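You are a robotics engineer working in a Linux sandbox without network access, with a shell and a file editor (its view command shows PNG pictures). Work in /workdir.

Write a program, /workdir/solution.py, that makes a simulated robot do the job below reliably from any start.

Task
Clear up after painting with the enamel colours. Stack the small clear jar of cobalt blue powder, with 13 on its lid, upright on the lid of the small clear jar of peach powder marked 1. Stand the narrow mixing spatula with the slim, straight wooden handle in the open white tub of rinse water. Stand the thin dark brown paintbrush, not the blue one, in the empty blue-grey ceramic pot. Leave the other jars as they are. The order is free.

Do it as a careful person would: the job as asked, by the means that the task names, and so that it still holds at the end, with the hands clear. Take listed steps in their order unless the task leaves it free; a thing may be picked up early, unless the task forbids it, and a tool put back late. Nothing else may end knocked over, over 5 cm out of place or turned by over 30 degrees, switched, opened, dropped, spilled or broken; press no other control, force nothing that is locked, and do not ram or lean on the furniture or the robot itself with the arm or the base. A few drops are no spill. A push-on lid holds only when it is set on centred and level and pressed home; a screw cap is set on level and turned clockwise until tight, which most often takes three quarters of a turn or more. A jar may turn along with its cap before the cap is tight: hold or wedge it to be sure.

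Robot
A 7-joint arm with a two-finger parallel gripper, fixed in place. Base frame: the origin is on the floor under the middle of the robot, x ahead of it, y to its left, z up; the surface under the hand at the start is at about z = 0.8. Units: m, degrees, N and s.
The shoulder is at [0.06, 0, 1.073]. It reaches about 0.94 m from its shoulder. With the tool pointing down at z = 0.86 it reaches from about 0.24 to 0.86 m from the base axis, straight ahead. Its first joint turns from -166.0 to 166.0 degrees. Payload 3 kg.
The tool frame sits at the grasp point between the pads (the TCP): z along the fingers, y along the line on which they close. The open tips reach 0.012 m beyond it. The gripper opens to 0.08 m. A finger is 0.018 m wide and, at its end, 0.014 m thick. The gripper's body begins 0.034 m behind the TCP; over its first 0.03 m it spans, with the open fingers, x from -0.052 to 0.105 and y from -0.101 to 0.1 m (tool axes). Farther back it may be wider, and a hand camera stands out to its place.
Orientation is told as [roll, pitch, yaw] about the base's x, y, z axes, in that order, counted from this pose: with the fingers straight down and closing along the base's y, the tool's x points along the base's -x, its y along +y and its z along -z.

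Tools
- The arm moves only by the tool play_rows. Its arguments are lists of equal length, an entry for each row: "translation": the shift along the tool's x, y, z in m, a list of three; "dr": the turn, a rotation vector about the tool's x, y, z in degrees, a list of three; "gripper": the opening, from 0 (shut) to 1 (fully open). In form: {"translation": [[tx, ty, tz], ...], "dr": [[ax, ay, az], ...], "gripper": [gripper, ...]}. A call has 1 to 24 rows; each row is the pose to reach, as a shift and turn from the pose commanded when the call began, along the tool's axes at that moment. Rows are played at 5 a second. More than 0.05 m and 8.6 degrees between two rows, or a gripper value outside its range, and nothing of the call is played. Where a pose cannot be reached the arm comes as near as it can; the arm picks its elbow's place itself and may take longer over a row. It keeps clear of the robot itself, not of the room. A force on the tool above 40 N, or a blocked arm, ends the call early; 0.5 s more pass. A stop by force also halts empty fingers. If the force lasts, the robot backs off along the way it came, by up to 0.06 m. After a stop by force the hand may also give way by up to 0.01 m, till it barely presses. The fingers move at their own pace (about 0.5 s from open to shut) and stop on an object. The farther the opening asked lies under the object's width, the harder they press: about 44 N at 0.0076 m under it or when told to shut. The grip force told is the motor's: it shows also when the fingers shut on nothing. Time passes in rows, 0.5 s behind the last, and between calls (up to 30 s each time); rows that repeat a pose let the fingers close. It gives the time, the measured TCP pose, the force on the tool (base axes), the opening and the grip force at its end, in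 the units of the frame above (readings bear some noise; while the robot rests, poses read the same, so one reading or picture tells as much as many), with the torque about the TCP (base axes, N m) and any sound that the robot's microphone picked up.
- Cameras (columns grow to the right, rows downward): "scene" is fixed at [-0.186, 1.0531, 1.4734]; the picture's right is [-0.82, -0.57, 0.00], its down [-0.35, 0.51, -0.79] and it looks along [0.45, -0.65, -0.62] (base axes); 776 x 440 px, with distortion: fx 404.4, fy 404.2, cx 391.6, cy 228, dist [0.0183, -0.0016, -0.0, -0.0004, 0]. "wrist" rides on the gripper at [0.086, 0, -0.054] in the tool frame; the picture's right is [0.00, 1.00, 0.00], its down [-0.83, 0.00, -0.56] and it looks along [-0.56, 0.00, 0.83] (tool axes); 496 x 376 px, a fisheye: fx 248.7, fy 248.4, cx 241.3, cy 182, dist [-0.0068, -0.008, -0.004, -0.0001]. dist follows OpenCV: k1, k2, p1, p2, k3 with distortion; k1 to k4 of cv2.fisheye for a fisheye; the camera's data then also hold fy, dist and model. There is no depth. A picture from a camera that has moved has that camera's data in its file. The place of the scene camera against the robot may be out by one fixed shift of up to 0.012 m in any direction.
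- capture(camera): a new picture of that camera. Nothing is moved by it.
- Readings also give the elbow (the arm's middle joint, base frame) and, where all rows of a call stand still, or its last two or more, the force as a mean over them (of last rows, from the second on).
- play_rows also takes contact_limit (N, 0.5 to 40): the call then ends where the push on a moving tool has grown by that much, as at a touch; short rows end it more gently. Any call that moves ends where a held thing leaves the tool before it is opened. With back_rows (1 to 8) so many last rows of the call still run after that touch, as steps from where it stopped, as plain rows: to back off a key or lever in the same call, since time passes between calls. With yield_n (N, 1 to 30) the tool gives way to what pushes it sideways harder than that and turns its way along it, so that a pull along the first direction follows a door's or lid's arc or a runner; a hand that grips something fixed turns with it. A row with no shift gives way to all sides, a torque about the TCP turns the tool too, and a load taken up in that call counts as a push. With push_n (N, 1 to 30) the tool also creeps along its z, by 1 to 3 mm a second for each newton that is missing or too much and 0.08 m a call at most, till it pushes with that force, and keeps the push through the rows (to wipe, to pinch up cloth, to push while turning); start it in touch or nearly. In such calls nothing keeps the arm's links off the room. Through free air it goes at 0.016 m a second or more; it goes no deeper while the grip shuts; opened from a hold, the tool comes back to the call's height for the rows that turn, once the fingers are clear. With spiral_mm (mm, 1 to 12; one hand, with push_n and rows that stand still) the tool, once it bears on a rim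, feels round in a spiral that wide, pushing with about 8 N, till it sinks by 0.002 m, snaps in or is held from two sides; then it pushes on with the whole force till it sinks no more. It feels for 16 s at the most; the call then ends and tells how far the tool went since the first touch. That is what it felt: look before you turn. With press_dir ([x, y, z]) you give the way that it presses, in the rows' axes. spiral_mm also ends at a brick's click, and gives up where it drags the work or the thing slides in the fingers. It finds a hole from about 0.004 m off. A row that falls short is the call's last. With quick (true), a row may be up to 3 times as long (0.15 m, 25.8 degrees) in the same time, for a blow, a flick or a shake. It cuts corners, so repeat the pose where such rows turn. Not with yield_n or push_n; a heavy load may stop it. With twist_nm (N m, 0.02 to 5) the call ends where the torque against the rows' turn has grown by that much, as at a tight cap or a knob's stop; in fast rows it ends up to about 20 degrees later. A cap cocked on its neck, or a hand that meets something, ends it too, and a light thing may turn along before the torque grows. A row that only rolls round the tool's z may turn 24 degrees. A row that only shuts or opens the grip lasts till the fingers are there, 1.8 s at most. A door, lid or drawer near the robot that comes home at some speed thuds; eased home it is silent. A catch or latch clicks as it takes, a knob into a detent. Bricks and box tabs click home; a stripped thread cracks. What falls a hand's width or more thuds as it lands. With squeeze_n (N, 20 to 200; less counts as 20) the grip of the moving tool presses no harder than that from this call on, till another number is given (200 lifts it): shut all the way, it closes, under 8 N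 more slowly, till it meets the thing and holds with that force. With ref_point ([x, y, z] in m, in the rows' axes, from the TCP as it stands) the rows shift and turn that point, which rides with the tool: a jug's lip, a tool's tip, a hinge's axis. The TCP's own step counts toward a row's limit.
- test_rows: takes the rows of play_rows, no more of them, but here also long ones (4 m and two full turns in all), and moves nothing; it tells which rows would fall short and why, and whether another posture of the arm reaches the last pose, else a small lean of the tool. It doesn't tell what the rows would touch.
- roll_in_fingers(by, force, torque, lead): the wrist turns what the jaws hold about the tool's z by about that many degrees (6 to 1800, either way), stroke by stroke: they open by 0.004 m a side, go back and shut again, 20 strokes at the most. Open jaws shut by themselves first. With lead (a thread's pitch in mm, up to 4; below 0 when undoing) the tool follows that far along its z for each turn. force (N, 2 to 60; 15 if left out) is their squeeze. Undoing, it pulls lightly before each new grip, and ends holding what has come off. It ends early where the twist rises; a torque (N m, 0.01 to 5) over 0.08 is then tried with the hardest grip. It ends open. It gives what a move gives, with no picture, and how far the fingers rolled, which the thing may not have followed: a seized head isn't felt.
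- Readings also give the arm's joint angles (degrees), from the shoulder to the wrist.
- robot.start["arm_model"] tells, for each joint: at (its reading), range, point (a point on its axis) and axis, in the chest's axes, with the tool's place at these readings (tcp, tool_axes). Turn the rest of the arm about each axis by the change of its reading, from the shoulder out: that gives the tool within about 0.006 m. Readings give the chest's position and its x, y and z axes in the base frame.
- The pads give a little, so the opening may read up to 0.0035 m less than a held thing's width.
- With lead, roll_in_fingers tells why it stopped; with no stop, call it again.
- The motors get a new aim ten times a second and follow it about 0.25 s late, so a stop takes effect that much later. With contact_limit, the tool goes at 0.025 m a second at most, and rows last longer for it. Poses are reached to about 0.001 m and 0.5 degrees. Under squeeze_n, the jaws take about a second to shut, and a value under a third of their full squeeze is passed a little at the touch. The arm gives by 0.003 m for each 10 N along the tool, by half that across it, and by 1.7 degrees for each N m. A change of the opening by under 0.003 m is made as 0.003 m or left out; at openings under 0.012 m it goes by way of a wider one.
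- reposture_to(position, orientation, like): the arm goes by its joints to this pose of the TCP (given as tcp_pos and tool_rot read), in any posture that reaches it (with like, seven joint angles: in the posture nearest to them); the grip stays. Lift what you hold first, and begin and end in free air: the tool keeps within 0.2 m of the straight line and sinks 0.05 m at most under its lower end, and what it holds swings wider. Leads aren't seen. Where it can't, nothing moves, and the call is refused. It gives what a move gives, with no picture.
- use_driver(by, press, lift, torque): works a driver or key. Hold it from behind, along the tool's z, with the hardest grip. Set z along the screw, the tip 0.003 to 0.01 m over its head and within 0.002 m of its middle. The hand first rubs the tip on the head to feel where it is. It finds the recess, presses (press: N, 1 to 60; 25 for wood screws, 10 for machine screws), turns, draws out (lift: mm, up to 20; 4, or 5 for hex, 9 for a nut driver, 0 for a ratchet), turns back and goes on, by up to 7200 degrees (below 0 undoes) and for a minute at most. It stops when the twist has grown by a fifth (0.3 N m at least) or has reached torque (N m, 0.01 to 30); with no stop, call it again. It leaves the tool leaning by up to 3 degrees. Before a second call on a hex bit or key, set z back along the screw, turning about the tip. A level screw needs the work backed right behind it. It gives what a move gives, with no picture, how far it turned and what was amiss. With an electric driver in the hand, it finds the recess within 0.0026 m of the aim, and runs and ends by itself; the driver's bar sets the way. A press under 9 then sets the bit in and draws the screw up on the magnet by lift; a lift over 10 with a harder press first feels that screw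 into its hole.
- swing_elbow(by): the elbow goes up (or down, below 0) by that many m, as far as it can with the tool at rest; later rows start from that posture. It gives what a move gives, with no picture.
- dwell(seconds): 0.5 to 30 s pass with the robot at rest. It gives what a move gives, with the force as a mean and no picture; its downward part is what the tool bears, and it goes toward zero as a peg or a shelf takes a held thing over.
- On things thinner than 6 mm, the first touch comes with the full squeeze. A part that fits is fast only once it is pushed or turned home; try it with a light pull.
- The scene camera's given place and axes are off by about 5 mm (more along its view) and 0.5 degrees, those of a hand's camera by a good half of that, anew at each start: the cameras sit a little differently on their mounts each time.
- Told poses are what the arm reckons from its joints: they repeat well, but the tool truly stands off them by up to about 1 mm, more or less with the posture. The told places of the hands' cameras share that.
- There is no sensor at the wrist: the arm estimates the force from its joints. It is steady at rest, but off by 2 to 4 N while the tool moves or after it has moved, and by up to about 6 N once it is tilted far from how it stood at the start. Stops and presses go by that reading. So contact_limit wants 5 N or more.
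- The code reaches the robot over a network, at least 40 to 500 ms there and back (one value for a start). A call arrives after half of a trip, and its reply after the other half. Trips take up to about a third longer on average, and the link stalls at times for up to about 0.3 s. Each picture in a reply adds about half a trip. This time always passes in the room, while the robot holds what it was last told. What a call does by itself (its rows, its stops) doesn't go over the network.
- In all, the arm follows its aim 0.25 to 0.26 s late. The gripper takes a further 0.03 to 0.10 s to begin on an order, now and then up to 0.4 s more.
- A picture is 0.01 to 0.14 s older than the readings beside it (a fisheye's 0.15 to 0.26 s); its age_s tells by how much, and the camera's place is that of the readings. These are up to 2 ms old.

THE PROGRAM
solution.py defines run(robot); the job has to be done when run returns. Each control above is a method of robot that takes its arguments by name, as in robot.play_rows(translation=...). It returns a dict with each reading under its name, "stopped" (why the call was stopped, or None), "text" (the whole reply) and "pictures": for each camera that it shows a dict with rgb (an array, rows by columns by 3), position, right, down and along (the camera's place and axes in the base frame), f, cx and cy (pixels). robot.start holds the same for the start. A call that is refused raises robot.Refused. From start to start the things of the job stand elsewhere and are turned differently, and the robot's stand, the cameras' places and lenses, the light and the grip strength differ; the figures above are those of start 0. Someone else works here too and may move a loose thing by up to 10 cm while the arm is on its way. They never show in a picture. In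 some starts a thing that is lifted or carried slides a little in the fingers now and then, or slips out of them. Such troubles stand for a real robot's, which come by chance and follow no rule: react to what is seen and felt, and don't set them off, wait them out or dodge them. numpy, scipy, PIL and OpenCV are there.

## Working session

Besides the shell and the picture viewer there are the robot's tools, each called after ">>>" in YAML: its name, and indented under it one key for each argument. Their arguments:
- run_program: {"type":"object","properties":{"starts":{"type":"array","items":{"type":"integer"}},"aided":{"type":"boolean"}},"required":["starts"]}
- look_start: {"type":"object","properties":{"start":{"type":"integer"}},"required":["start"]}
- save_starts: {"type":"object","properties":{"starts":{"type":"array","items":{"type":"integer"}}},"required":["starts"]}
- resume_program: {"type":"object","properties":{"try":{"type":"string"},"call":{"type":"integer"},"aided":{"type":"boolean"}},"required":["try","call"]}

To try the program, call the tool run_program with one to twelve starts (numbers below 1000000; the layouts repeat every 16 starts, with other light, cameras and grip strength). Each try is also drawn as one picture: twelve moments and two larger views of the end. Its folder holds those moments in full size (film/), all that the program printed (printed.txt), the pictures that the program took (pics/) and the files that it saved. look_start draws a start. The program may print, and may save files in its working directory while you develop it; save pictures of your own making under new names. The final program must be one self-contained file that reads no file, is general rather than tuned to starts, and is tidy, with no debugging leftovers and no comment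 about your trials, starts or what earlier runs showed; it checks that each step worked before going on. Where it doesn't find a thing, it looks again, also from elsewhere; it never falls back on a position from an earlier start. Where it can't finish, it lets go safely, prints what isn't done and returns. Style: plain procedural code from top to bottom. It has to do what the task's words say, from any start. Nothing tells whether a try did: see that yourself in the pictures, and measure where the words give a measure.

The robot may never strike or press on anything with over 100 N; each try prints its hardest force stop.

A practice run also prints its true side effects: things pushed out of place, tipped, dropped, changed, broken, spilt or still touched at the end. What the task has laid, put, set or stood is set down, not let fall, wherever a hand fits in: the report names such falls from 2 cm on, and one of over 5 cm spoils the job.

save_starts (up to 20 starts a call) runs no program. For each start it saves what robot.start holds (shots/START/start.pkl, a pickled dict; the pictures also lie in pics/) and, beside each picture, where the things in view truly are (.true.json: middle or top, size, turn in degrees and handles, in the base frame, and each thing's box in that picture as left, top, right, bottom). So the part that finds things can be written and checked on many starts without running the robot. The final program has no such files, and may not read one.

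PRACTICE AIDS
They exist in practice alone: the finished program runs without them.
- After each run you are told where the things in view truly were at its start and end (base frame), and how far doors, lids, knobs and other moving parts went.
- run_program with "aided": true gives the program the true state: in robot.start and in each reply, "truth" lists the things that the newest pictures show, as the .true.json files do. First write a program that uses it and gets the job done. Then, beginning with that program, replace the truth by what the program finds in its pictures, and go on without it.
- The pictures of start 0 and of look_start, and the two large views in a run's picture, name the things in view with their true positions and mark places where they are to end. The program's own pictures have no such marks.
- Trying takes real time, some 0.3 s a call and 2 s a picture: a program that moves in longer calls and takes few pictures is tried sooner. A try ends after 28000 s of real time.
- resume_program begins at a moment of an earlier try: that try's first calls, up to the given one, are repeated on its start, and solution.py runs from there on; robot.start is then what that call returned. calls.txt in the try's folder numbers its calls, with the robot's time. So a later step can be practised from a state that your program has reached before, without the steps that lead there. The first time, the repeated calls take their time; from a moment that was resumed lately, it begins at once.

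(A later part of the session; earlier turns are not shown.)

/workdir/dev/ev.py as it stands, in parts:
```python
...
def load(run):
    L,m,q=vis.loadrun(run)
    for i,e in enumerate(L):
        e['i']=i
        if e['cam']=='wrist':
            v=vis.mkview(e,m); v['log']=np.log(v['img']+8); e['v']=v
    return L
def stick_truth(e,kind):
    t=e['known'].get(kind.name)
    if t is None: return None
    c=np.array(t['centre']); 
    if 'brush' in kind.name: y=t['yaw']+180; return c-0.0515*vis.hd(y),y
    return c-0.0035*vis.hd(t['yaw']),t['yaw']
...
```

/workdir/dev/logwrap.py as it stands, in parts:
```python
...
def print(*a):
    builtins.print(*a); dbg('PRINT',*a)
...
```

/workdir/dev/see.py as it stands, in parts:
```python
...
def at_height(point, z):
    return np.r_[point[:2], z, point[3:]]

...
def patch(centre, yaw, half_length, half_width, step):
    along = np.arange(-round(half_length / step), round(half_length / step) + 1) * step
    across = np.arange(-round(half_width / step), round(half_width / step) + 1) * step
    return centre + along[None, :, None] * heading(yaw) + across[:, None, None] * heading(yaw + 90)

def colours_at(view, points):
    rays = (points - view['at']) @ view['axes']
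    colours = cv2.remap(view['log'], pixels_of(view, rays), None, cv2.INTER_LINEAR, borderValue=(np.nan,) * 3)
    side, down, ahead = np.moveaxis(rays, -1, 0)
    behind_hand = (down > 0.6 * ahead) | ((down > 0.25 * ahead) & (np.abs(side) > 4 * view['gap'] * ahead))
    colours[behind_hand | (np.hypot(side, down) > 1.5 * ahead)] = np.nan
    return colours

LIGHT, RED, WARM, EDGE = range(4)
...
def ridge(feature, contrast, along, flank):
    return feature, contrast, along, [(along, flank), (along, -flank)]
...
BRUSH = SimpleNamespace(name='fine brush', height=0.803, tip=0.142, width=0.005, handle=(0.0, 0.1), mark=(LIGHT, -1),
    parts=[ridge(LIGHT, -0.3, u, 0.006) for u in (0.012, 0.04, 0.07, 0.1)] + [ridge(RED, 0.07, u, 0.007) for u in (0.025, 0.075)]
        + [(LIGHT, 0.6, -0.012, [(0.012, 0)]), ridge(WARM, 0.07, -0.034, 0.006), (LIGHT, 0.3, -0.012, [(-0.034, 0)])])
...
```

```bash
cd /workdir && cat dev/see.py && cat dev/ev.py && cat dev/t.py && cat dev/logwrap.py && cat dev/vis.py && cat dev/show.py && cat dev/t2.py
```

```text
import itertools
from types import SimpleNamespace
import cv2
import numpy as np
from scipy import ndimage, signal
from scipy.spatial.transform import Rotation
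UP = np.array([0.0, 0.0, 1.0]); TABLE=0.8
def heading(angle):
    return np.array([np.cos(np.radians(angle)), np.sin(np.radians(angle)), 0.0])
def bearing(vector):
    return np.degrees(np.arctan2(vector[1], vector[0]))
def at_height(point, z):
    return np.r_[point[:2], z, point[3:]]

def pixels_of(picture, rays):
    spread = np.hypot(rays[..., 0], rays[..., 1]) + 1e-9
    angle = np.arctan2(spread, rays[..., 2])
    scale = angle * np.polyval([*picture['dist'][::-1], 1], angle ** 2) / spread
    return (rays[..., :2] * scale[..., None] * [picture['f'], picture['fy']] + [picture['cx'], picture['cy']]).astype(np.float32)

def patch(centre, yaw, half_length, half_width, step):
    along = np.arange(-round(half_length / step), round(half_length / step) + 1) * step
    across = np.arange(-round(half_width / step), round(half_width / step) + 1) * step
    return centre + along[None, :, None] * heading(yaw) + across[:, None, None] * heading(yaw + 90)

def colours_at(view, points):
    rays = (points - view['at']) @ view['axes']
    colours = cv2.remap(view['log'], pixels_of(view, rays), None, cv2.INTER_LINEAR, borderValue=(np.nan,) * 3)
    side, down, ahead = np.moveaxis(rays, -1, 0)
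    behind_hand = (down > 0.6 * ahead) | ((down > 0.25 * ahead) & (np.abs(side) > 4 * view['gap'] * ahead))
    colours[behind_hand | (np.hypot(side, down) > 1.5 * ahead)] = np.nan
    return colours

LIGHT, RED, WARM, EDGE = range(4)
def features(colours):
    red, green, blue = cv2.split(colours)
    light = (red + green + blue) / 3
    slope = np.hypot(*np.gradient(cv2.GaussianBlur(colours, (3, 3), 0.6), axis=(0, 1))).max(-1)
    return cv2.merge([light, red - green, red - blue, cv2.GaussianBlur(np.log(slope + 0.01), (5, 5), 1.2)])

def ridge(feature, contrast, along, flank):
    return feature, contrast, along, [(along, flank), (along, -flank)]
SPATULA = SimpleNamespace(name='mixing spatula', height=0.806, tip=0.072, width=0.010, handle=(-0.063, 0.0), mark=(WARM, 1),
    parts=[ridge(WARM, 0.5, u, 0.009) for u in (-0.052, -0.031, -0.010)] + [ridge(RED, 0.22, u, 0.009) for u in (-0.052, -0.010)] + [(WARM, 0.5, -0.010, [(0.012, 0)]), (WARM, 0.5, -0.052, [(-0.075, 0)]), ridge(EDGE, -0.3, -0.031, 0.0045)])
BRUSH = SimpleNamespace(name='fine brush', height=0.803, tip=0.142, width=0.005, handle=(0.0, 0.1), mark=(LIGHT, -1),
    parts=[ridge(LIGHT, -0.3, u, 0.006) for u in (0.012, 0.04, 0.07, 0.1)] + [ridge(RED, 0.07, u, 0.007) for u in (0.025, 0.075)]
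        + [(LIGHT, 0.6, -0.012, [(0.012, 0)]), ridge(WARM, 0.07, -0.034, 0.006), (LIGHT, 0.3, -0.012, [(-0.034, 0)])])

def search_stick(kind, view, centre, half):
    step, rim = 0.0015, 70
    chart = features(colours_at(view, patch(at_height(centre, kind.height), 0, half + rim * step, half + rim * step, step)))
    size = len(chart)
    best = (0, None, None)
    for yaw in range(0, 360, 2):
        turn = cv2.getRotationMatrix2D(((size - 1) / 2,) * 2, yaw, 1)
        turned = cv2.split(cv2.filter2D(cv2.warpAffine(chart, turn, (size, size)), -1, np.outer([1, 2, 1], np.ones(11)) / 44))
        def shifted(feature, along, across):
            row, column = rim + round(across / step), rim + round(along / step)
            return turned[feature][row:row + size - 2 * rim, column:column + size - 2 * rim]
        shares = np.tanh([np.minimum.reduce([(shifted(feature, along, 0) - shifted(feature, *other)) / contrast for other in others])
                          for feature, contrast, along, others in kind.parts])
        score = np.nan_to_num(np.fmin.reduce(shares) + np.nansum(shares, 0) / len(shares)) / 2 - 0.15 * np.isnan(shares).sum(0)
        row, column = np.unravel_index(score.argmax(), score.shape)
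        if score[row, column] > best[0]:
            offset = step * (np.array([column, row]) - (len(score) - 1) / 2)
            best = (score[row, column], at_height(centre, kind.height) + offset @ [heading(yaw), heading(yaw + 90)], yaw)
    return best

def peak(profile):
    top = int(np.argmax(profile[1:-1])) + 1
    before, at, after = profile[top - 1:top + 2]
    return top + np.clip((after - before) / (2 * (2 * at - before - after) + 1e-9), -0.5, 0.5) - (len(profile) - 1) / 2

def strip_of(view, joint, yaw, start, end, half_width):
    strip = features(colours_at(view, patch(joint + (start + end) / 2 * heading(yaw), yaw, abs(end - start) / 2, half_width, 0.0005)))
    return np.where(np.isnan(strip), np.nanmedian(strip, (0, 1)), strip)

def align_stick(kind, view, joint, yaw):
    feature, sign = kind.mark
    half = round(kind.width / 0.001)
    bar = np.r_[-np.ones(4), np.ones(4), np.zeros(2 * half - 7), np.ones(4), -np.ones(4)]
    for _ in range(2):
        start, end = kind.handle[0] + 0.004, kind.handle[1] - 0.004
        pieces = np.array_split(sign * strip_of(view, joint, yaw, start, end, kind.width / 2 + 0.009)[..., feature], 5, axis=1)
        offsets = [0.0005 * peak(np.correlate(piece.mean(1), bar)) for piece in pieces]
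        slope, offset = np.polyfit(start + (end - start) * np.linspace(0.1, 0.9, 5), offsets, 1)
        joint, yaw = joint + offset * heading(yaw + 90), yaw + np.degrees(slope)
    line = sign * np.sign(sum(kind.handle)) * strip_of(view, joint, yaw, -0.02, 0.02, 0.001)[..., feature].mean(0)
    return joint + 0.0005 * peak(np.correlate(line, np.r_[-np.ones(10), 0, np.ones(10)])) * heading(yaw), yaw

def blade_evidence(view, joint, yaw):
    light = strip_of(view, joint, yaw, 0.006, 0.068, 0.012)[..., LIGHT]
    edges = cv2.blur(np.abs(np.gradient(light, axis=0)), (21, 1)) + 0.003
    return np.median(np.log(edges[14:35].max(0) / np.r_[edges[:10], edges[-10:]].max(0)))
import sys; sys.path.insert(0,'dev')
import vis, pickle, numpy as np, time, functools
from PIL import Image
RUNS=vis.RUNS

def load(run):
    L,m,q=vis.loadrun(run)
    for i,e in enumerate(L):
        e['i']=i
        if e['cam']=='wrist':
            v=vis.mkview(e,m); v['log']=np.log(v['img']+8); e['v']=v
    return L
def stick_truth(e,kind):
    t=e['known'].get(kind.name)
    if t is None: return None
    c=np.array(t['centre']); 
    if 'brush' in kind.name: y=t['yaw']+180; return c-0.0515*vis.hd(y),y
    return c-0.0035*vis.hd(t['yaw']),t['yaw']
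def aim(v,z=0.8): return v['at']+v['axes'][:,2]*(z-v['at'][2])/v['axes'][2,2]
from ev import *
from see import *
import multiprocessing as mp
cv2.setNumThreads(1)
def one(run):
    L=load(run); out=[]
    for kind in (SPATULA,BRUSH):
        o=f'{run[9:]} {kind.name[:4]} '; t0=time.time()
        last=[e for e in L if e['tag']=='survey'][-1]; p,y=stick_truth(last,kind); good=[0];bad=[0]; o2=''
        for e in L:
            if e['tag']=='survey': c=(aim(e['v'])+e['v']['at'])/2; h=0.26
            elif e['tag'] in (kind.name+' far',kind.name+' hover'): p,y=stick_truth(e,kind); c=p+0.02; h=0.12
            else: continue
            s,q,yaw=search_stick(kind,e['v'],c,h)
            if q is None: continue
            if h>0.2: (good if np.linalg.norm((q-p)[:2])<(0.07 if kind is SPATULA else 0.015) else bad).append(s); continue
            q,yaw=align_stick(kind,e['v'],q,yaw); x=''
            if kind is SPATULA:
                q2,y2=align_stick(kind,e['v'],q-0.063*heading(yaw),yaw+180)
                a,b=blade_evidence(e['v'],q,yaw),blade_evidence(e['v'],q2,y2); x=f' b{max(a,b):.1f}/{min(a,b):.1f}'
                if b>a: q,yaw=q2,y2
            o2+=f"|{s:.2f} {(q-p)@heading(y)*1000:.1f},{(q-p)@heading(y+90)*1000:.1f},{(yaw-y+180)%360-180:.1f}{x} "
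        out.append((o+f'T{max(good):.2f} F{max(bad):.2f} '+o2)[:165])
    return '\n'.join(out)
with mp.Pool(2) as P:
    for o in P.imap(one,RUNS): print(o,flush=True)


# ---------------- development wrapper ----------------
import builtins, pickle, inspect, traceback, time
_T={}; _LOG=[]; _S={}
_KEY=('cobalt blue powder jar','peach powder jar','mixing spatula','rinse water tub','fine brush','brush pot')
def dbg(*a):
    with open('log.txt','a') as f: builtins.print(*a,file=f)
def print(*a):
    builtins.print(*a); dbg('PRINT',*a)
def _where():
    return '/'.join(f'{f.function}:{f.lineno}' for f in reversed(inspect.stack(0)[2:8]) if f.function not in('run','_run','<module>','call','_where','<lambda>','_run_code','_run_module_as_main','move'))
def _note(r,tag):
    s=_S['r']; held=s['finger_gap']<0.042 and s['grasp_force']>10
    for t in r.get('truth') or []:
        n=t['name']
        if n=='jar lid' or 'paper' in n: continue
        R=Rotation.from_euler('xyz',s['tool_rot'],degrees=True).as_matrix()@np.diag([-1,1,-1.]); loc=R.T@(np.array(t['centre'])-s['tcp_pos'])
        if held and n in _KEY[::2] and np.linalg.norm(loc)<0.08:
            dbg('      held',n,np.round(loc*1000,1),'yaw',t.get('yaw'),'tilt',t.get('tilt'),t['foot_top_z'])
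        elif n in _T and np.linalg.norm(np.subtract(t['centre'],_T[n]['centre']))>0.0025:
            dbg('      MOVED',n,_T[n]['centre'],_T[n].get('yaw'),'->',t['centre'],t.get('yaw'),t.get('tilt'))
        _T[n]=t
class _Proxy:
    def __init__(s,robot): s._r=robot; s.start=robot.start; s.Refused=robot.Refused; _S['r']=robot.start; _note(robot.start,'start')
    def __getattr__(s,name):
        def call(**kw):
            tag=_where()
            try: r=getattr(s._r,name)(**kw)
            except s.Refused as e: dbg('REFUSED',name,tag,e); raise
            if 'tcp_pos' in r:
                _S['r']=r
                dbg(f"{r['clock']:6.1f} {name[:5]} {tag[-60:]} p{np.round(r['tcp_pos'],4)} r{np.round(r['tool_rot'],0)} g{r['finger_gap']:.4f}/{r['grasp_force']:.0f} f{np.round(r['force'],0)} q{np.round(r['joint angles'],0)}".replace('. ',' ').replace('  ',' '))
                x=[l for l in r['text'].split('\n') if any(w in l for w in('stopped','reach','sound','heard','short','left'))]
                if r['stopped'] or x: dbg('   !!',r['stopped'],x)
            _note(r,tag)
            if name=='capture':
                dbg(f'   pic {len(_LOG)} {tag[-70:]}')
                _LOG.append(dict(tag=tag,cam=kw['camera'],pic=r['pictures'][kw['camera']],truth=r.get('truth'),known=dict(_T),state={k:v for k,v in _S['r'].items() if k not in('pictures','truth')}))
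            return r
        return call
_run=run
def run(robot):
    t0=time.process_time()
    try: _run(_Proxy(robot))
    except Exception: builtins.print(traceback.format_exc()); dbg(traceback.format_exc())
    finally:
        pickle.dump(_LOG,open('log.pkl','wb'))
        for n in _KEY: dbg('END',_T.get(n))
        dbg('cpu',time.process_time()-t0)
import numpy as np, cv2, pickle, glob
from PIL import Image
from scipy.spatial.transform import Rotation as Rot
from scipy.optimize import least_squares
from scipy import ndimage as ndi
R0=np.diag([-1.,1.,-1.]); UP=np.array([0,0,1.])
def rot_of(r): return Rot.from_euler('xyz',r['tool_rot'],degrees=True).as_matrix()@R0
def hd(a): return np.array([np.cos(np.radians(a)),np.sin(np.radians(a)),0])
def lens(p,c):
    k=p['dist']; r=np.hypot(c[...,0],c[...,1])+1e-12; t=np.arctan2(r,c[...,2]); t2=t*t
    s=t*(1+t2*(k[0]+t2*(k[1]+t2*(k[2]+t2*k[3]))))/r
    s=np.where(t<1.35,s,1e3/r)
    return np.stack([p['cx']+p['f']*c[...,0]*s,p['cy']+p['fy']*c[...,1]*s],-1)
def project(v,X): return lens(v,(np.asarray(X)-v['at'])@v['axes'])
def sample(img,uv):
    uv=np.asarray(uv,np.float32); sh=uv.shape[:-1]; m=uv.reshape(-1,sh[-1],2)
    o=cv2.remap(img,m[...,0],m[...,1],cv2.INTER_LINEAR); return o.reshape(sh+img.shape[2:])
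NOM_AT=np.array([0.086,0,-0.0543]); NOM_AX=np.array([[0,1,0],[-0.8268,0,-0.5625],[-0.5625,0,0.8268]]).T
PAD=dict(x=0.0075,z=0.0109,v=0.0103)
def calibrate(grey,pic,gap,pad=PAD):
    g=cv2.GaussianBlur(np.log(grey.astype(np.float32)+8),(0,0),0.8)
    t=np.linspace(0.2,0.8,8)[:,None]; P=[];N=[]
    for s in (-1,1):
        corner=np.array([pad['x'],s*(gap/2+pad['v']),pad['z']])
        P+=[corner+t*[0,-s*0.0065,0],corner+t*[0,0,-0.018]]; N+=[np.tile([0,0,1.],(8,1)),np.tile([0,s*1.,0],(8,1))]
    P=np.vstack(P); N=np.vstack(N)
    def px(m,X): return lens(pic,(X-NOM_AT-m[:3])@NOM_AX@Rot.from_rotvec([0,0,m[3]]).as_matrix())
    def contrast(m): return (sample(g,px(m,P+0.0006*N)[None])-sample(g,px(m,P-0.0006*N)[None]))[0]
    r=np.arange(-0.007,0.0071,0.0007)
    grid=np.stack(np.meshgrid(r,r,r),-1).reshape(-1,1,3)
    c=sample(g,lens(pic,(P+0.0006*N-NOM_AT-grid)@NOM_AX))-sample(g,lens(pic,(P-0.0006*N-NOM_AT-grid)@NOM_AX))
    m=np.r_[grid[np.argmax(np.minimum(c,0.5).sum(1)),0],0]
    from scipy.optimize import minimize
    o=minimize(lambda u:-contrast(m+u*[1e-3,1e-3,1e-3,1e-2]).mean(),np.zeros(4),method='Nelder-Mead',options=dict(initial_simplex=np.vstack([np.zeros(4),0.4*np.eye(4)]),xatol=0.01,fatol=1e-5))
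    m=m+o.x*[1e-3,1e-3,1e-3,1e-2]
    return m,contrast(m).reshape(4,8).mean(1)
def mkview(e,m,src='tcp'):
    p=dict(e['pic']); s=e['state']; R=rot_of(s); ax=NOM_AX@Rot.from_rotvec([0,0,m[3]]).as_matrix()
    if src=='tcp': p['at']=s['tcp_pos']+R@(NOM_AT+m[:3]); p['axes']=R@ax
    else:
        R=np.c_[p['right'],p['down'],p['along']]@NOM_AX.T; p['at']=p['position']+R@m[:3]; p['axes']=R@ax
    p['img']=p['rgb'].astype(np.float32); p['gap']=s['finger_gap']; return p
def grid(c,half,res,z):
    a=np.arange(-half,half+res/2,res); X,Y=np.meshgrid(c[0]+a,c[1]+a); return np.stack([X,Y,np.full_like(X,z)],-1)
def loadrun(run):
    L=pickle.load(open(f'runs/{run}/log.pkl','rb'))
    sv=[e for e in L if e['tag']=='survey']
    med=np.median([e['pic']['rgb'].mean(2) for e in sv],0)
    m,q=calibrate(med,sv[0]['pic'],np.mean([e['state']['finger_gap'] for e in sv]))
    return L,m,q
import glob,os
RUNS=sorted(os.path.basename(p) for p in glob.glob('runs/00[78]_*'))
import sys,pickle
from PIL import Image, ImageDraw
# show.py out cols scale run:tag[:k] ...
out=sys.argv[1]; cols=int(sys.argv[2]); sc=float(sys.argv[3]); ims=[]; C={}
for a in sys.argv[4:]:
    run,tag,*k=a.split(':')
    if run not in C: C[run]=pickle.load(open(f'runs/{run}/log.pkl','rb'))
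    es=[e for e in C[run] if e['tag']==tag]
    for e in ([es[int(k[0])]] if k else es):
        i=Image.fromarray(e['pic']['rgb']); i=i.resize((int(i.width*sc),int(i.height*sc)),Image.LANCZOS); ImageDraw.Draw(i).text((2,2),a,fill=(255,255,0)); ims.append(i)
w=max(i.width for i in ims); h=max(i.height for i in ims)
M=Image.new('RGB',(w*cols,h*((len(ims)+cols-1)//cols)))
for k,i in enumerate(ims): M.paste(i,((k%cols)*w,(k//cols)*h))
M.save(out)
from ev import *
from see import *
np.set_printoptions(precision=2,suppress=True,linewidth=200)
ims=[]
for run,kind,tag,k in [('007_start32',BRUSH,'fine brush hover',0),('008_start36',BRUSH,'fine brush hover',0),('008_start46',BRUSH,'fine brush far',0),('008_start43',BRUSH,'fine brush far',0),('008_start34',SPATULA,'mixing spatula far',0),('008_start43',SPATULA,'mixing spatula far',0),('007_start38',SPATULA,'mixing spatula far',0),('008_start40',BRUSH,'survey',6),('008_start40',BRUSH,'survey',8)]:
    L=load(run); e=[e for e in L if e['tag']==tag][k]; v=e['v']; p,y=stick_truth([e for e in L if e['tag']=='survey'][-1] if tag=='survey' else e,kind)
    s,q,yaw=search_stick(kind,v,p+0.02,0.12); print(run,s,(q-p)@heading(y)*1000,(q-p)@heading(y+90)*1000,yaw-y)
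    st=colours_at(v,patch(at_height(p,kind.height),y,0.15,0.015,0.00025)); ims.append(np.nan_to_num(np.exp(st)-8))
    if 'hover' in tag: print(np.round(st[30:90:2,700:740].mean((1,2)),2))
im=np.vstack(ims); Image.fromarray(np.clip(im*1.3,0,255).astype(np.uint8)).save('view/a.png')
```

```bash
cd /workdir && python3 dev/show.py view/a.png 3 1.0 008_start33:survey && python3 dev/show.py view/b.png 3 1.0 "008_start33:rinse water tub" "008_start33:brush pot" "008_start33:jars far" 008_start33:1 008_start33:13 "008_start33:13 hover" "008_start33:13 low" && python3 - <<'E'
import pickle
L=pickle.load(open('runs/008_start33/log.pkl','rb'))
for n,t in L[8]['known'].items(): print(n,{k:v for k,v in t.items() if k not in('name','box')})
E
```

```text
mixing spatula {'centre': [0.415, 0.367, 0.804], 'size': [0.135, 0.01, 0.008], 'yaw': -11.0, 'tilt': 0, 'foot_top_z': [0.8, 0.808]}
rinse water tub {'centre': [0.67, -0.095, 0.844], 'size': [0.068, 0.068, 0.088], 'yaw': -90.0, 'tilt': 0, 'foot_top_z': [0.8, 0.888]}
fine brush {'centre': [0.585, 0.436, 0.803], 'size': [0.182, 0.006, 0.006], 'yaw': -63.0, 'tilt': 9, 'foot_top_z': [0.798, 0.807]}
brush pot {'centre': [0.416, 0.495, 0.842], 'size': [0.06, 0.06, 0.085], 'yaw': -118.0, 'tilt': 0, 'foot_top_z': [0.8, 0.885]}
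blue mixing dish {'centre': [0.525, -0.125, 0.81], 'size': [0.05, 0.05, 0.02], 'yaw': -90.0, 'tilt': 0, 'foot_top_z': [0.8, 0.82]}
white mixing dish {'centre': [0.55, -0.06, 0.81], 'size': [0.05, 0.05, 0.02], 'yaw': -90.0, 'tilt': 0, 'foot_top_z': [0.8, 0.82]}
color chart {'centre': [0.752, -0.248, 0.8], 'corners': [[0.892, -0.356, 0.8], [0.892, -0.14, 0.8], [0.612, -0.14, 0.8], [0.612, -0.356, 0.8]], 'top_z': 0.8, 'own_corners': [[0.612, -0.14, 0.8], [0.612, -0.356, 0.8], [0.892, -0.356, 0.8], [0.892, -0.14, 0.8]], 'lies_open': 1.0}
grey powder jar {'centre': [0.61, 0.031, 0.809], 'size': [0.037, 0.037, 0.018], 'yaw': -90.0, 'tilt': 0, 'foot_top_z': [0.8, 0.818]}
sky blue paint pot lid {'centre': [0.415, -0.122, 0.827], 'size': [0.04, 0.04, 0.009], 'yaw': -90.0, 'tilt': 0, 'foot_top_z': [0.823, 0.832]}
leaf green paint pot lid {'centre': [0.415, -0.066, 0.827], 'size': [0.04, 0.04, 0.009], 'yaw': -90.0, 'tilt': 0, 'foot_top_z': [0.823, 0.832]}
pocket scale {'centre': [0.455, -0.28, 0.809], 'size': [0.095, 0.135, 0.019], 'yaw': -90.0, 'tilt': 0, 'foot_top_z': [0.8, 0.819]}
sky blue paint pot {'centre': [0.415, -0.122, 0.815], 'size': [0.036, 0.036, 0.03], 'yaw': -90.0, 'tilt': 0, 'foot_top_z': [0.8, 0.83]}
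cobalt blue powder jar {'centre': [0.611, 0.262, 0.809], 'size': [0.037, 0.037, 0.018], 'yaw': -90.0, 'tilt': 0, 'foot_top_z': [0.8, 0.818]}
scale tare key {'centre': [0.501, -0.248, 0.815], 'handles': [[0.501, -0.248, 0.817]], 'moves': 'slides', 'axis': [0.0, 0.0, -1.0], 'now': -0.0, 'shut_open': [0.0, 0.002]}
scale power key {'centre': [0.501, -0.312, 0.815], 'handles': [[0.501, -0.312, 0.817]], 'moves': 'slides', 'axis': [0.0, 0.0, -1.0], 'now': -0.0, 'shut_open': [0.0, 0.002]}
red paint pot lid {'centre': [0.415, -0.01, 0.827], 'size': [0.04, 0.04, 0.009], 'yaw': -90.0, 'tilt': 0, 'foot_top_z': [0.823, 0.832]}
pink powder jar {'centre': [0.528, 0.066, 0.809], 'size': [0.037, 0.037, 0.018], 'yaw': -90.0, 'tilt': 0, 'foot_top_z': [0.8, 0.818]}
tan powder jar {'centre': [0.577, 0.059, 0.809], 'size': [0.037, 0.037, 0.018], 'yaw': -90.0, 'tilt': 0, 'foot_top_z': [0.8, 0.818]}
white powder jar {'centre': [0.621, 0.11, 0.809], 'size': [0.037, 0.037, 0.018], 'yaw': -90.0, 'tilt': 0, 'foot_top_z': [0.8, 0.818]}
powder spoon {'centre': [0.4, 0.151, 0.803], 'size': [0.128, 0.015, 0.007], 'yaw': -86.0, 'tilt': 0, 'foot_top_z': [0.8, 0.807]}
clear flux jar lid {'centre': [0.54, 0.565, 0.839], 'size': [0.048, 0.048, 0.009], 'yaw': -90.0, 'tilt': 0, 'foot_top_z': [0.835, 0.844]}
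clear flux jar {'centre': [0.54, 0.565, 0.821], 'size': [0.044, 0.044, 0.042], 'yaw': -90.0, 'tilt': 0, 'foot_top_z': [0.8, 0.842]}
eraser {'centre': [0.615, 0.512, 0.805], 'size': [0.05, 0.02, 0.011], 'yaw': -28.0, 'tilt': 0, 'foot_top_z': [0.8, 0.811]}
graphite box lid {'centre': [0.678, 0.435, 0.809], 'size': [0.075, 0.069, 0.012], 'yaw': -96.0, 'tilt': 0, 'foot_top_z': [0.803, 0.815]}
graphite stick box {'centre': [0.678, 0.435, 0.807], 'size': [0.072, 0.066, 0.014], 'yaw': -96.0, 'tilt': 0, 'foot_top_z': [0.8, 0.814]}
blank white disc {'centre': [0.625, 0.585, 0.801], 'size': [0.032, 0.032, 0.002], 'yaw': -90.0, 'tilt': 0, 'foot_top_z': [0.8, 0.802]}
peach powder jar {'centre': [0.533, 0.257, 0.809], 'size': [0.037, 0.037, 0.018], 'yaw': -90.0, 'tilt': 0, 'foot_top_z': [0.8, 0.818]}
olive green powder jar {'centre': [0.571, 0.256, 0.809], 'size': [0.037, 0.037, 0.018], 'yaw': -90.0, 'tilt': 0, 'foot_top_z': [0.8, 0.818]}
steel burnisher {'centre': [0.432, 0.649, 0.808], 'size': [0.138, 0.026, 0.026], 'yaw': -80.0, 'tilt': 23, 'foot_top_z': [0.785, 0.831]}
yellow powder jar {'centre': [0.531, 0.217, 0.809], 'size': [0.037, 0.037, 0.018], 'yaw': -90.0, 'tilt': 0, 'foot_top_z': [0.8, 0.818]}
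```

View /workdir/view/a.png

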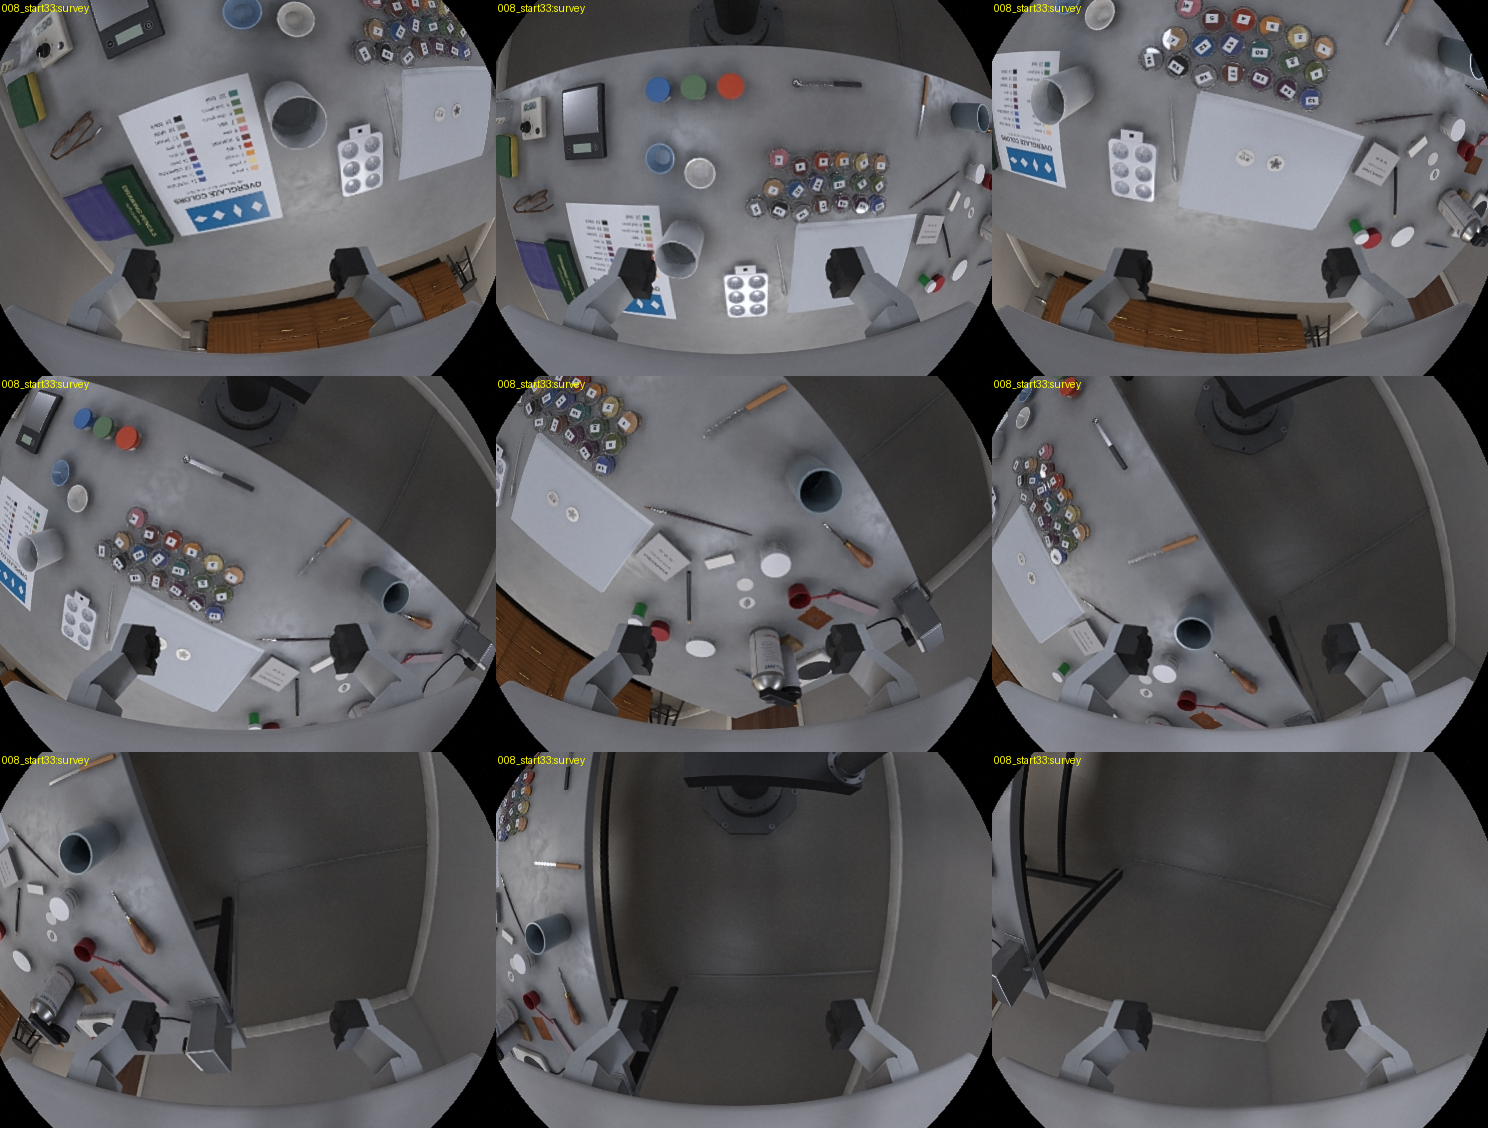

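View /workdir/view/b.png

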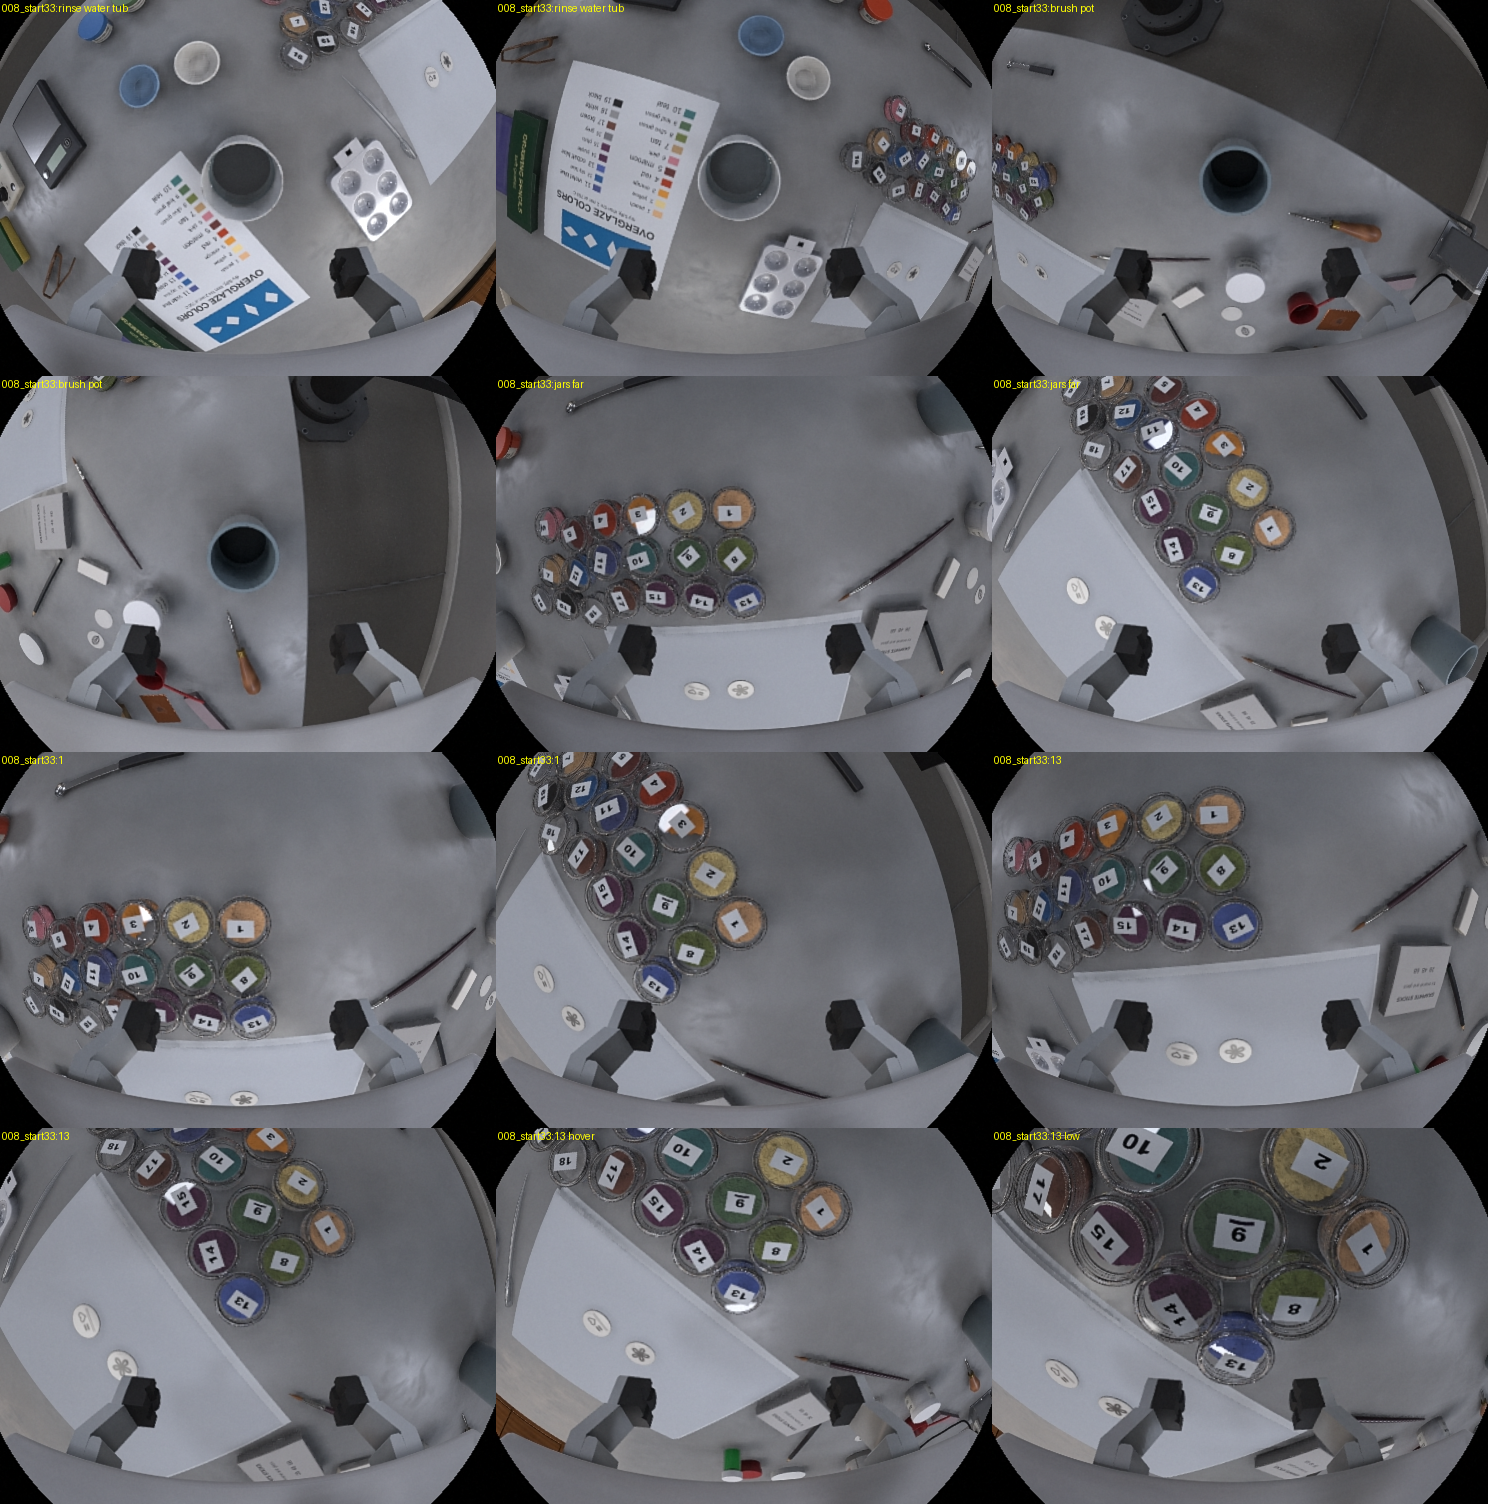

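```bash
cd /workdir && python3 - <<'E'
s=open('dev/see.py').read()
s=s.replace("bar = np.r_[-np.ones(4), np.ones(4), np.zeros(2 * half - 7), np.ones(4), -np.ones(4)]","bar = np.r_[-np.ones(half), np.ones(2 * half + 1), -np.ones(half)]")
s=s.replace("kind.width / 2 + 0.009)","kind.width + 0.007)")
s=s.replace("ridge(EDGE, -0.3, -0.031, 0.0045)","ridge(EDGE, -0.15, -0.031, 0.0045)")
s=s.replace("tip=0.142, width=0.005","tip=0.142, width=0.006")
open('dev/see.py','w').write(s)
E
time timeout 550 python3 dev/t.py
```

```text
32 mixi T0.81 F0.53 |0.84 1.8,-0.3,-0.2 b1.7/-0.0 |0.83 2.6,0.5,-0.3 b1.0/0.1 |0.86 1.8,0.6,-0.4 b1.6/0.0 |0.79 1.4,-1.2,0.0 b1.9/0.0 |0.84 2.0,-0.1,-0.2 b1.0/-0.0 |
32 fine T0.73 F0.34 |0.82 0.5,2.6,-0.3 |0.66 0.5,1.2,-0.2 |0.79 0.8,0.8,-0.3 
38 mixi T0.81 F0.48 |0.65 1.6,-0.5,0.2 b0.9/0.0 |0.82 2.0,0.7,0.3 b1.1/-0.0 |0.85 1.8,0.6,0.1 b0.7/-0.0 
38 fine T0.76 F0.36 |0.86 0.5,1.0,0.0 |0.60 1.3,0.1,0.2 |0.77 0.1,2.4,-1.7 
42 mixi T0.83 F0.55 |0.84 -0.6,0.0,-0.2 b0.7/-0.1 |0.85 -0.3,-1.0,-0.1 b0.9/-0.0 |0.86 1.1,-0.6,-0.3 b0.9/-0.1 
42 fine T0.70 F0.31 |0.86 -0.7,1.0,-0.1 |0.67 0.0,0.4,0.1 |0.89 0.6,0.6,-0.0 
33 mixi T0.84 F0.51 |0.85 -0.0,-0.8,-0.1 b1.5/0.1 |0.85 1.3,-0.6,-0.1 b1.9/-0.0 |0.86 1.3,0.6,-0.2 b1.7/-0.1 
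33 fine T0.70 F0.31 |0.77 0.2,1.6,-0.1 |0.72 0.2,0.5,0.2 |0.74 0.4,0.6,-0.1 
34 mixi T0.80 F0.58 |0.37 1.3,2.2,1.6 b1.0/-0.5 |0.84 0.1,1.2,-0.3 b1.1/-2.1 |0.85 -0.2,1.1,-0.4 b1.2/-2.2 |0.86 0.5,1.4,0.3 b1.5/-0.2 
34 fine T0.70 F0.36 |0.88 -1.4,-0.1,-0.5 |0.87 0.4,-1.3,0.1 |0.83 -1.1,-0.3,0.1 
35 mixi T0.81 F0.46 |0.81 1.5,1.0,-0.0 b1.3/0.0 |0.83 0.7,1.2,-0.1 b1.7/0.0 |0.84 1.6,0.6,-0.1 b1.7/0.0 |0.84 1.2,0.8,0.3 b1.7/-0.0 
35 fine T0.80 F0.41 |0.80 -0.7,1.4,-0.2 |0.72 -0.7,0.2,0.0 |0.89 -0.3,0.3,0.2 
36 mixi T0.82 F0.54 |0.82 2.8,0.9,0.2 b1.6/-0.1 |0.84 2.2,1.4,0.3 b1.6/0.0 |0.84 2.5,0.3,0.5 b1.4/-0.0 
36 fine T0.83 F0.46 |0.81 0.7,2.1,0.1 |0.56 1.6,0.9,0.4 |0.81 0.9,1.2,0.2 |0.84 0.9,1.6,-0.0 |0.83 1.7,0.6,0.4 |0.72 1.3,1.0,0.2 
37 mixi T0.83 F0.62 |0.84 0.8,1.5,-0.4 b0.7/-0.2 |0.86 0.2,0.6,-0.4 b0.6/-0.1 |0.86 2.0,0.5,-0.5 b0.7/-0.0 
37 fine T0.64 F0.44 |0.82 0.4,1.8,-0.1 |0.70 0.8,0.7,0.1 |0.83 1.2,0.8,0.0 
39 mixi T0.82 F0.59 |0.83 1.4,0.8,-0.3 b0.4/0.0 |0.84 -0.3,0.7,-0.0 b0.4/-0.1 |0.85 2.7,-0.2,-0.3 b0.6/0.0 |0.85 2.4,-0.6,0.3 b1.3/-0.0 
39 fine T0.74 F0.43 |0.84 1.1,2.3,-0.3 |0.62 2.1,1.0,-0.1 |0.73 1.8,0.5,0.2 
40 mixi T0.80 F0.56 |0.76 1.8,-1.2,0.1 b1.5/-0.1 |0.85 2.9,0.1,-0.0 b1.0/-0.1 |0.86 2.2,0.7,-0.0 b1.3/0.0 |0.86 2.0,0.5,-0.6 b1.1/-0.1 
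40 fine T0.00 F0.34 |0.80 1.1,1.9,-0.2 |0.81 1.0,0.5,0.2 |0.75 2.6,0.1,0.2 |0.80 1.2,2.5,0.0 |0.74 1.7,1.1,0.4 |0.71 3.0,0.7,0.3 
41 mixi T0.84 F0.58 |0.78 2.2,-0.8,-0.1 b2.6/0.1 |0.83 2.1,0.1,0.1 b1.4/-0.1 |0.86 1.6,0.6,0.2 b2.1/0.1 |0.84 1.4,-0.1,-0.2 b2.4/0.0 |0.82 1.7,0.8,-0.5 b1.4/-0.0 |0.
41 fine T0.86 F0.44 |0.86 0.1,0.7,0.1 |0.73 1.1,-0.1,0.4 |0.87 1.5,0.6,-0.0 
43 mixi T0.81 F0.59 |0.71 0.6,-3.0,0.2 b2.1/-0.0 |0.64 2.3,-2.7,0.4 b1.7/0.1 |0.86 2.3,-0.7,0.3 b2.2/-0.0 
43 fine T0.64 F0.32 |0.87 1.4,4.0,0.1 |0.63 0.7,2.1,0.6 |0.82 2.8,1.0,0.3 
44 mixi T0.83 F0.56 |0.85 2.0,-1.2,-0.0 b1.4/-0.0 |0.83 2.7,-1.1,-0.0 b0.4/-0.0 |0.87 3.1,0.1,0.1 b1.1/0.0 
44 fine T0.73 F0.41 |0.84 -1.1,1.3,-0.4 |0.72 0.2,0.2,-0.0 |0.78 -0.4,2.9,-1.9 
45 mixi T0.82 F0.59 |0.86 1.8,0.2,0.3 b0.5/-0.1 |0.84 1.2,-0.0,0.0 b1.0/-0.2 |0.87 2.5,-0.5,-0.0 b2.4/-0.3 
45 fine T0.73 F0.38 |0.85 1.3,0.4,-0.0 |0.75 2.0,1.1,-0.2 |0.82 0.9,-0.2,0.3 
46 mixi T0.84 F0.58 |0.68 2.2,-1.4,-0.1 b1.7/-0.0 |0.84 2.9,-0.2,-0.2 b1.0/-0.0 |0.87 1.8,0.2,-0.3 b1.4/-0.0 |0.69 2.6,-1.0,-0.5 b1.5/-0.0 |0.85 2.8,0.8,-0.8 b1.1/-0
46 fine T0.79 F0.36 |0.80 -0.4,2.3,-0.6 |0.71 0.4,0.3,-0.0 |0.83 1.3,1.2,-0.2 
real	4m23.834s
user	8m8.711s
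sys	0m3.475s
```

```bash
cd /workdir && cat > dev/t2.py <<'E'
from ev import *
from see import *
np.set_printoptions(precision=2,suppress=True,linewidth=200)
ims=[]
for run,kind,tag,k in [('007_start38',BRUSH,'fine brush hover',0),('008_start44',BRUSH,'fine brush hover',0),('008_start43',BRUSH,'fine brush far',0),('008_start46',BRUSH,'fine brush far',0),('008_start36',BRUSH,'fine brush hover',0),('007_start38',BRUSH,'fine brush low',0),('008_start44',BRUSH,'fine brush low',0),('008_start36',BRUSH,'fine brush low',0)]:
    L=load(run); e=[e for e in L if e['tag']==tag][k]; v=e['v']; p,y=stick_truth(e,kind)
    st=colours_at(v,patch(at_height(p,kind.height),y,0.15,0.015,0.00025)); im=np.nan_to_num(np.exp(st)-8); im[60,::20]=(0,255,0); ims.append(im)
im=np.vstack(ims); Image.fromarray(np.clip(im*1.3,0,255).astype(np.uint8)).save('view/a.png')
E
python3 dev/t2.py
```

```text
(no output)
```

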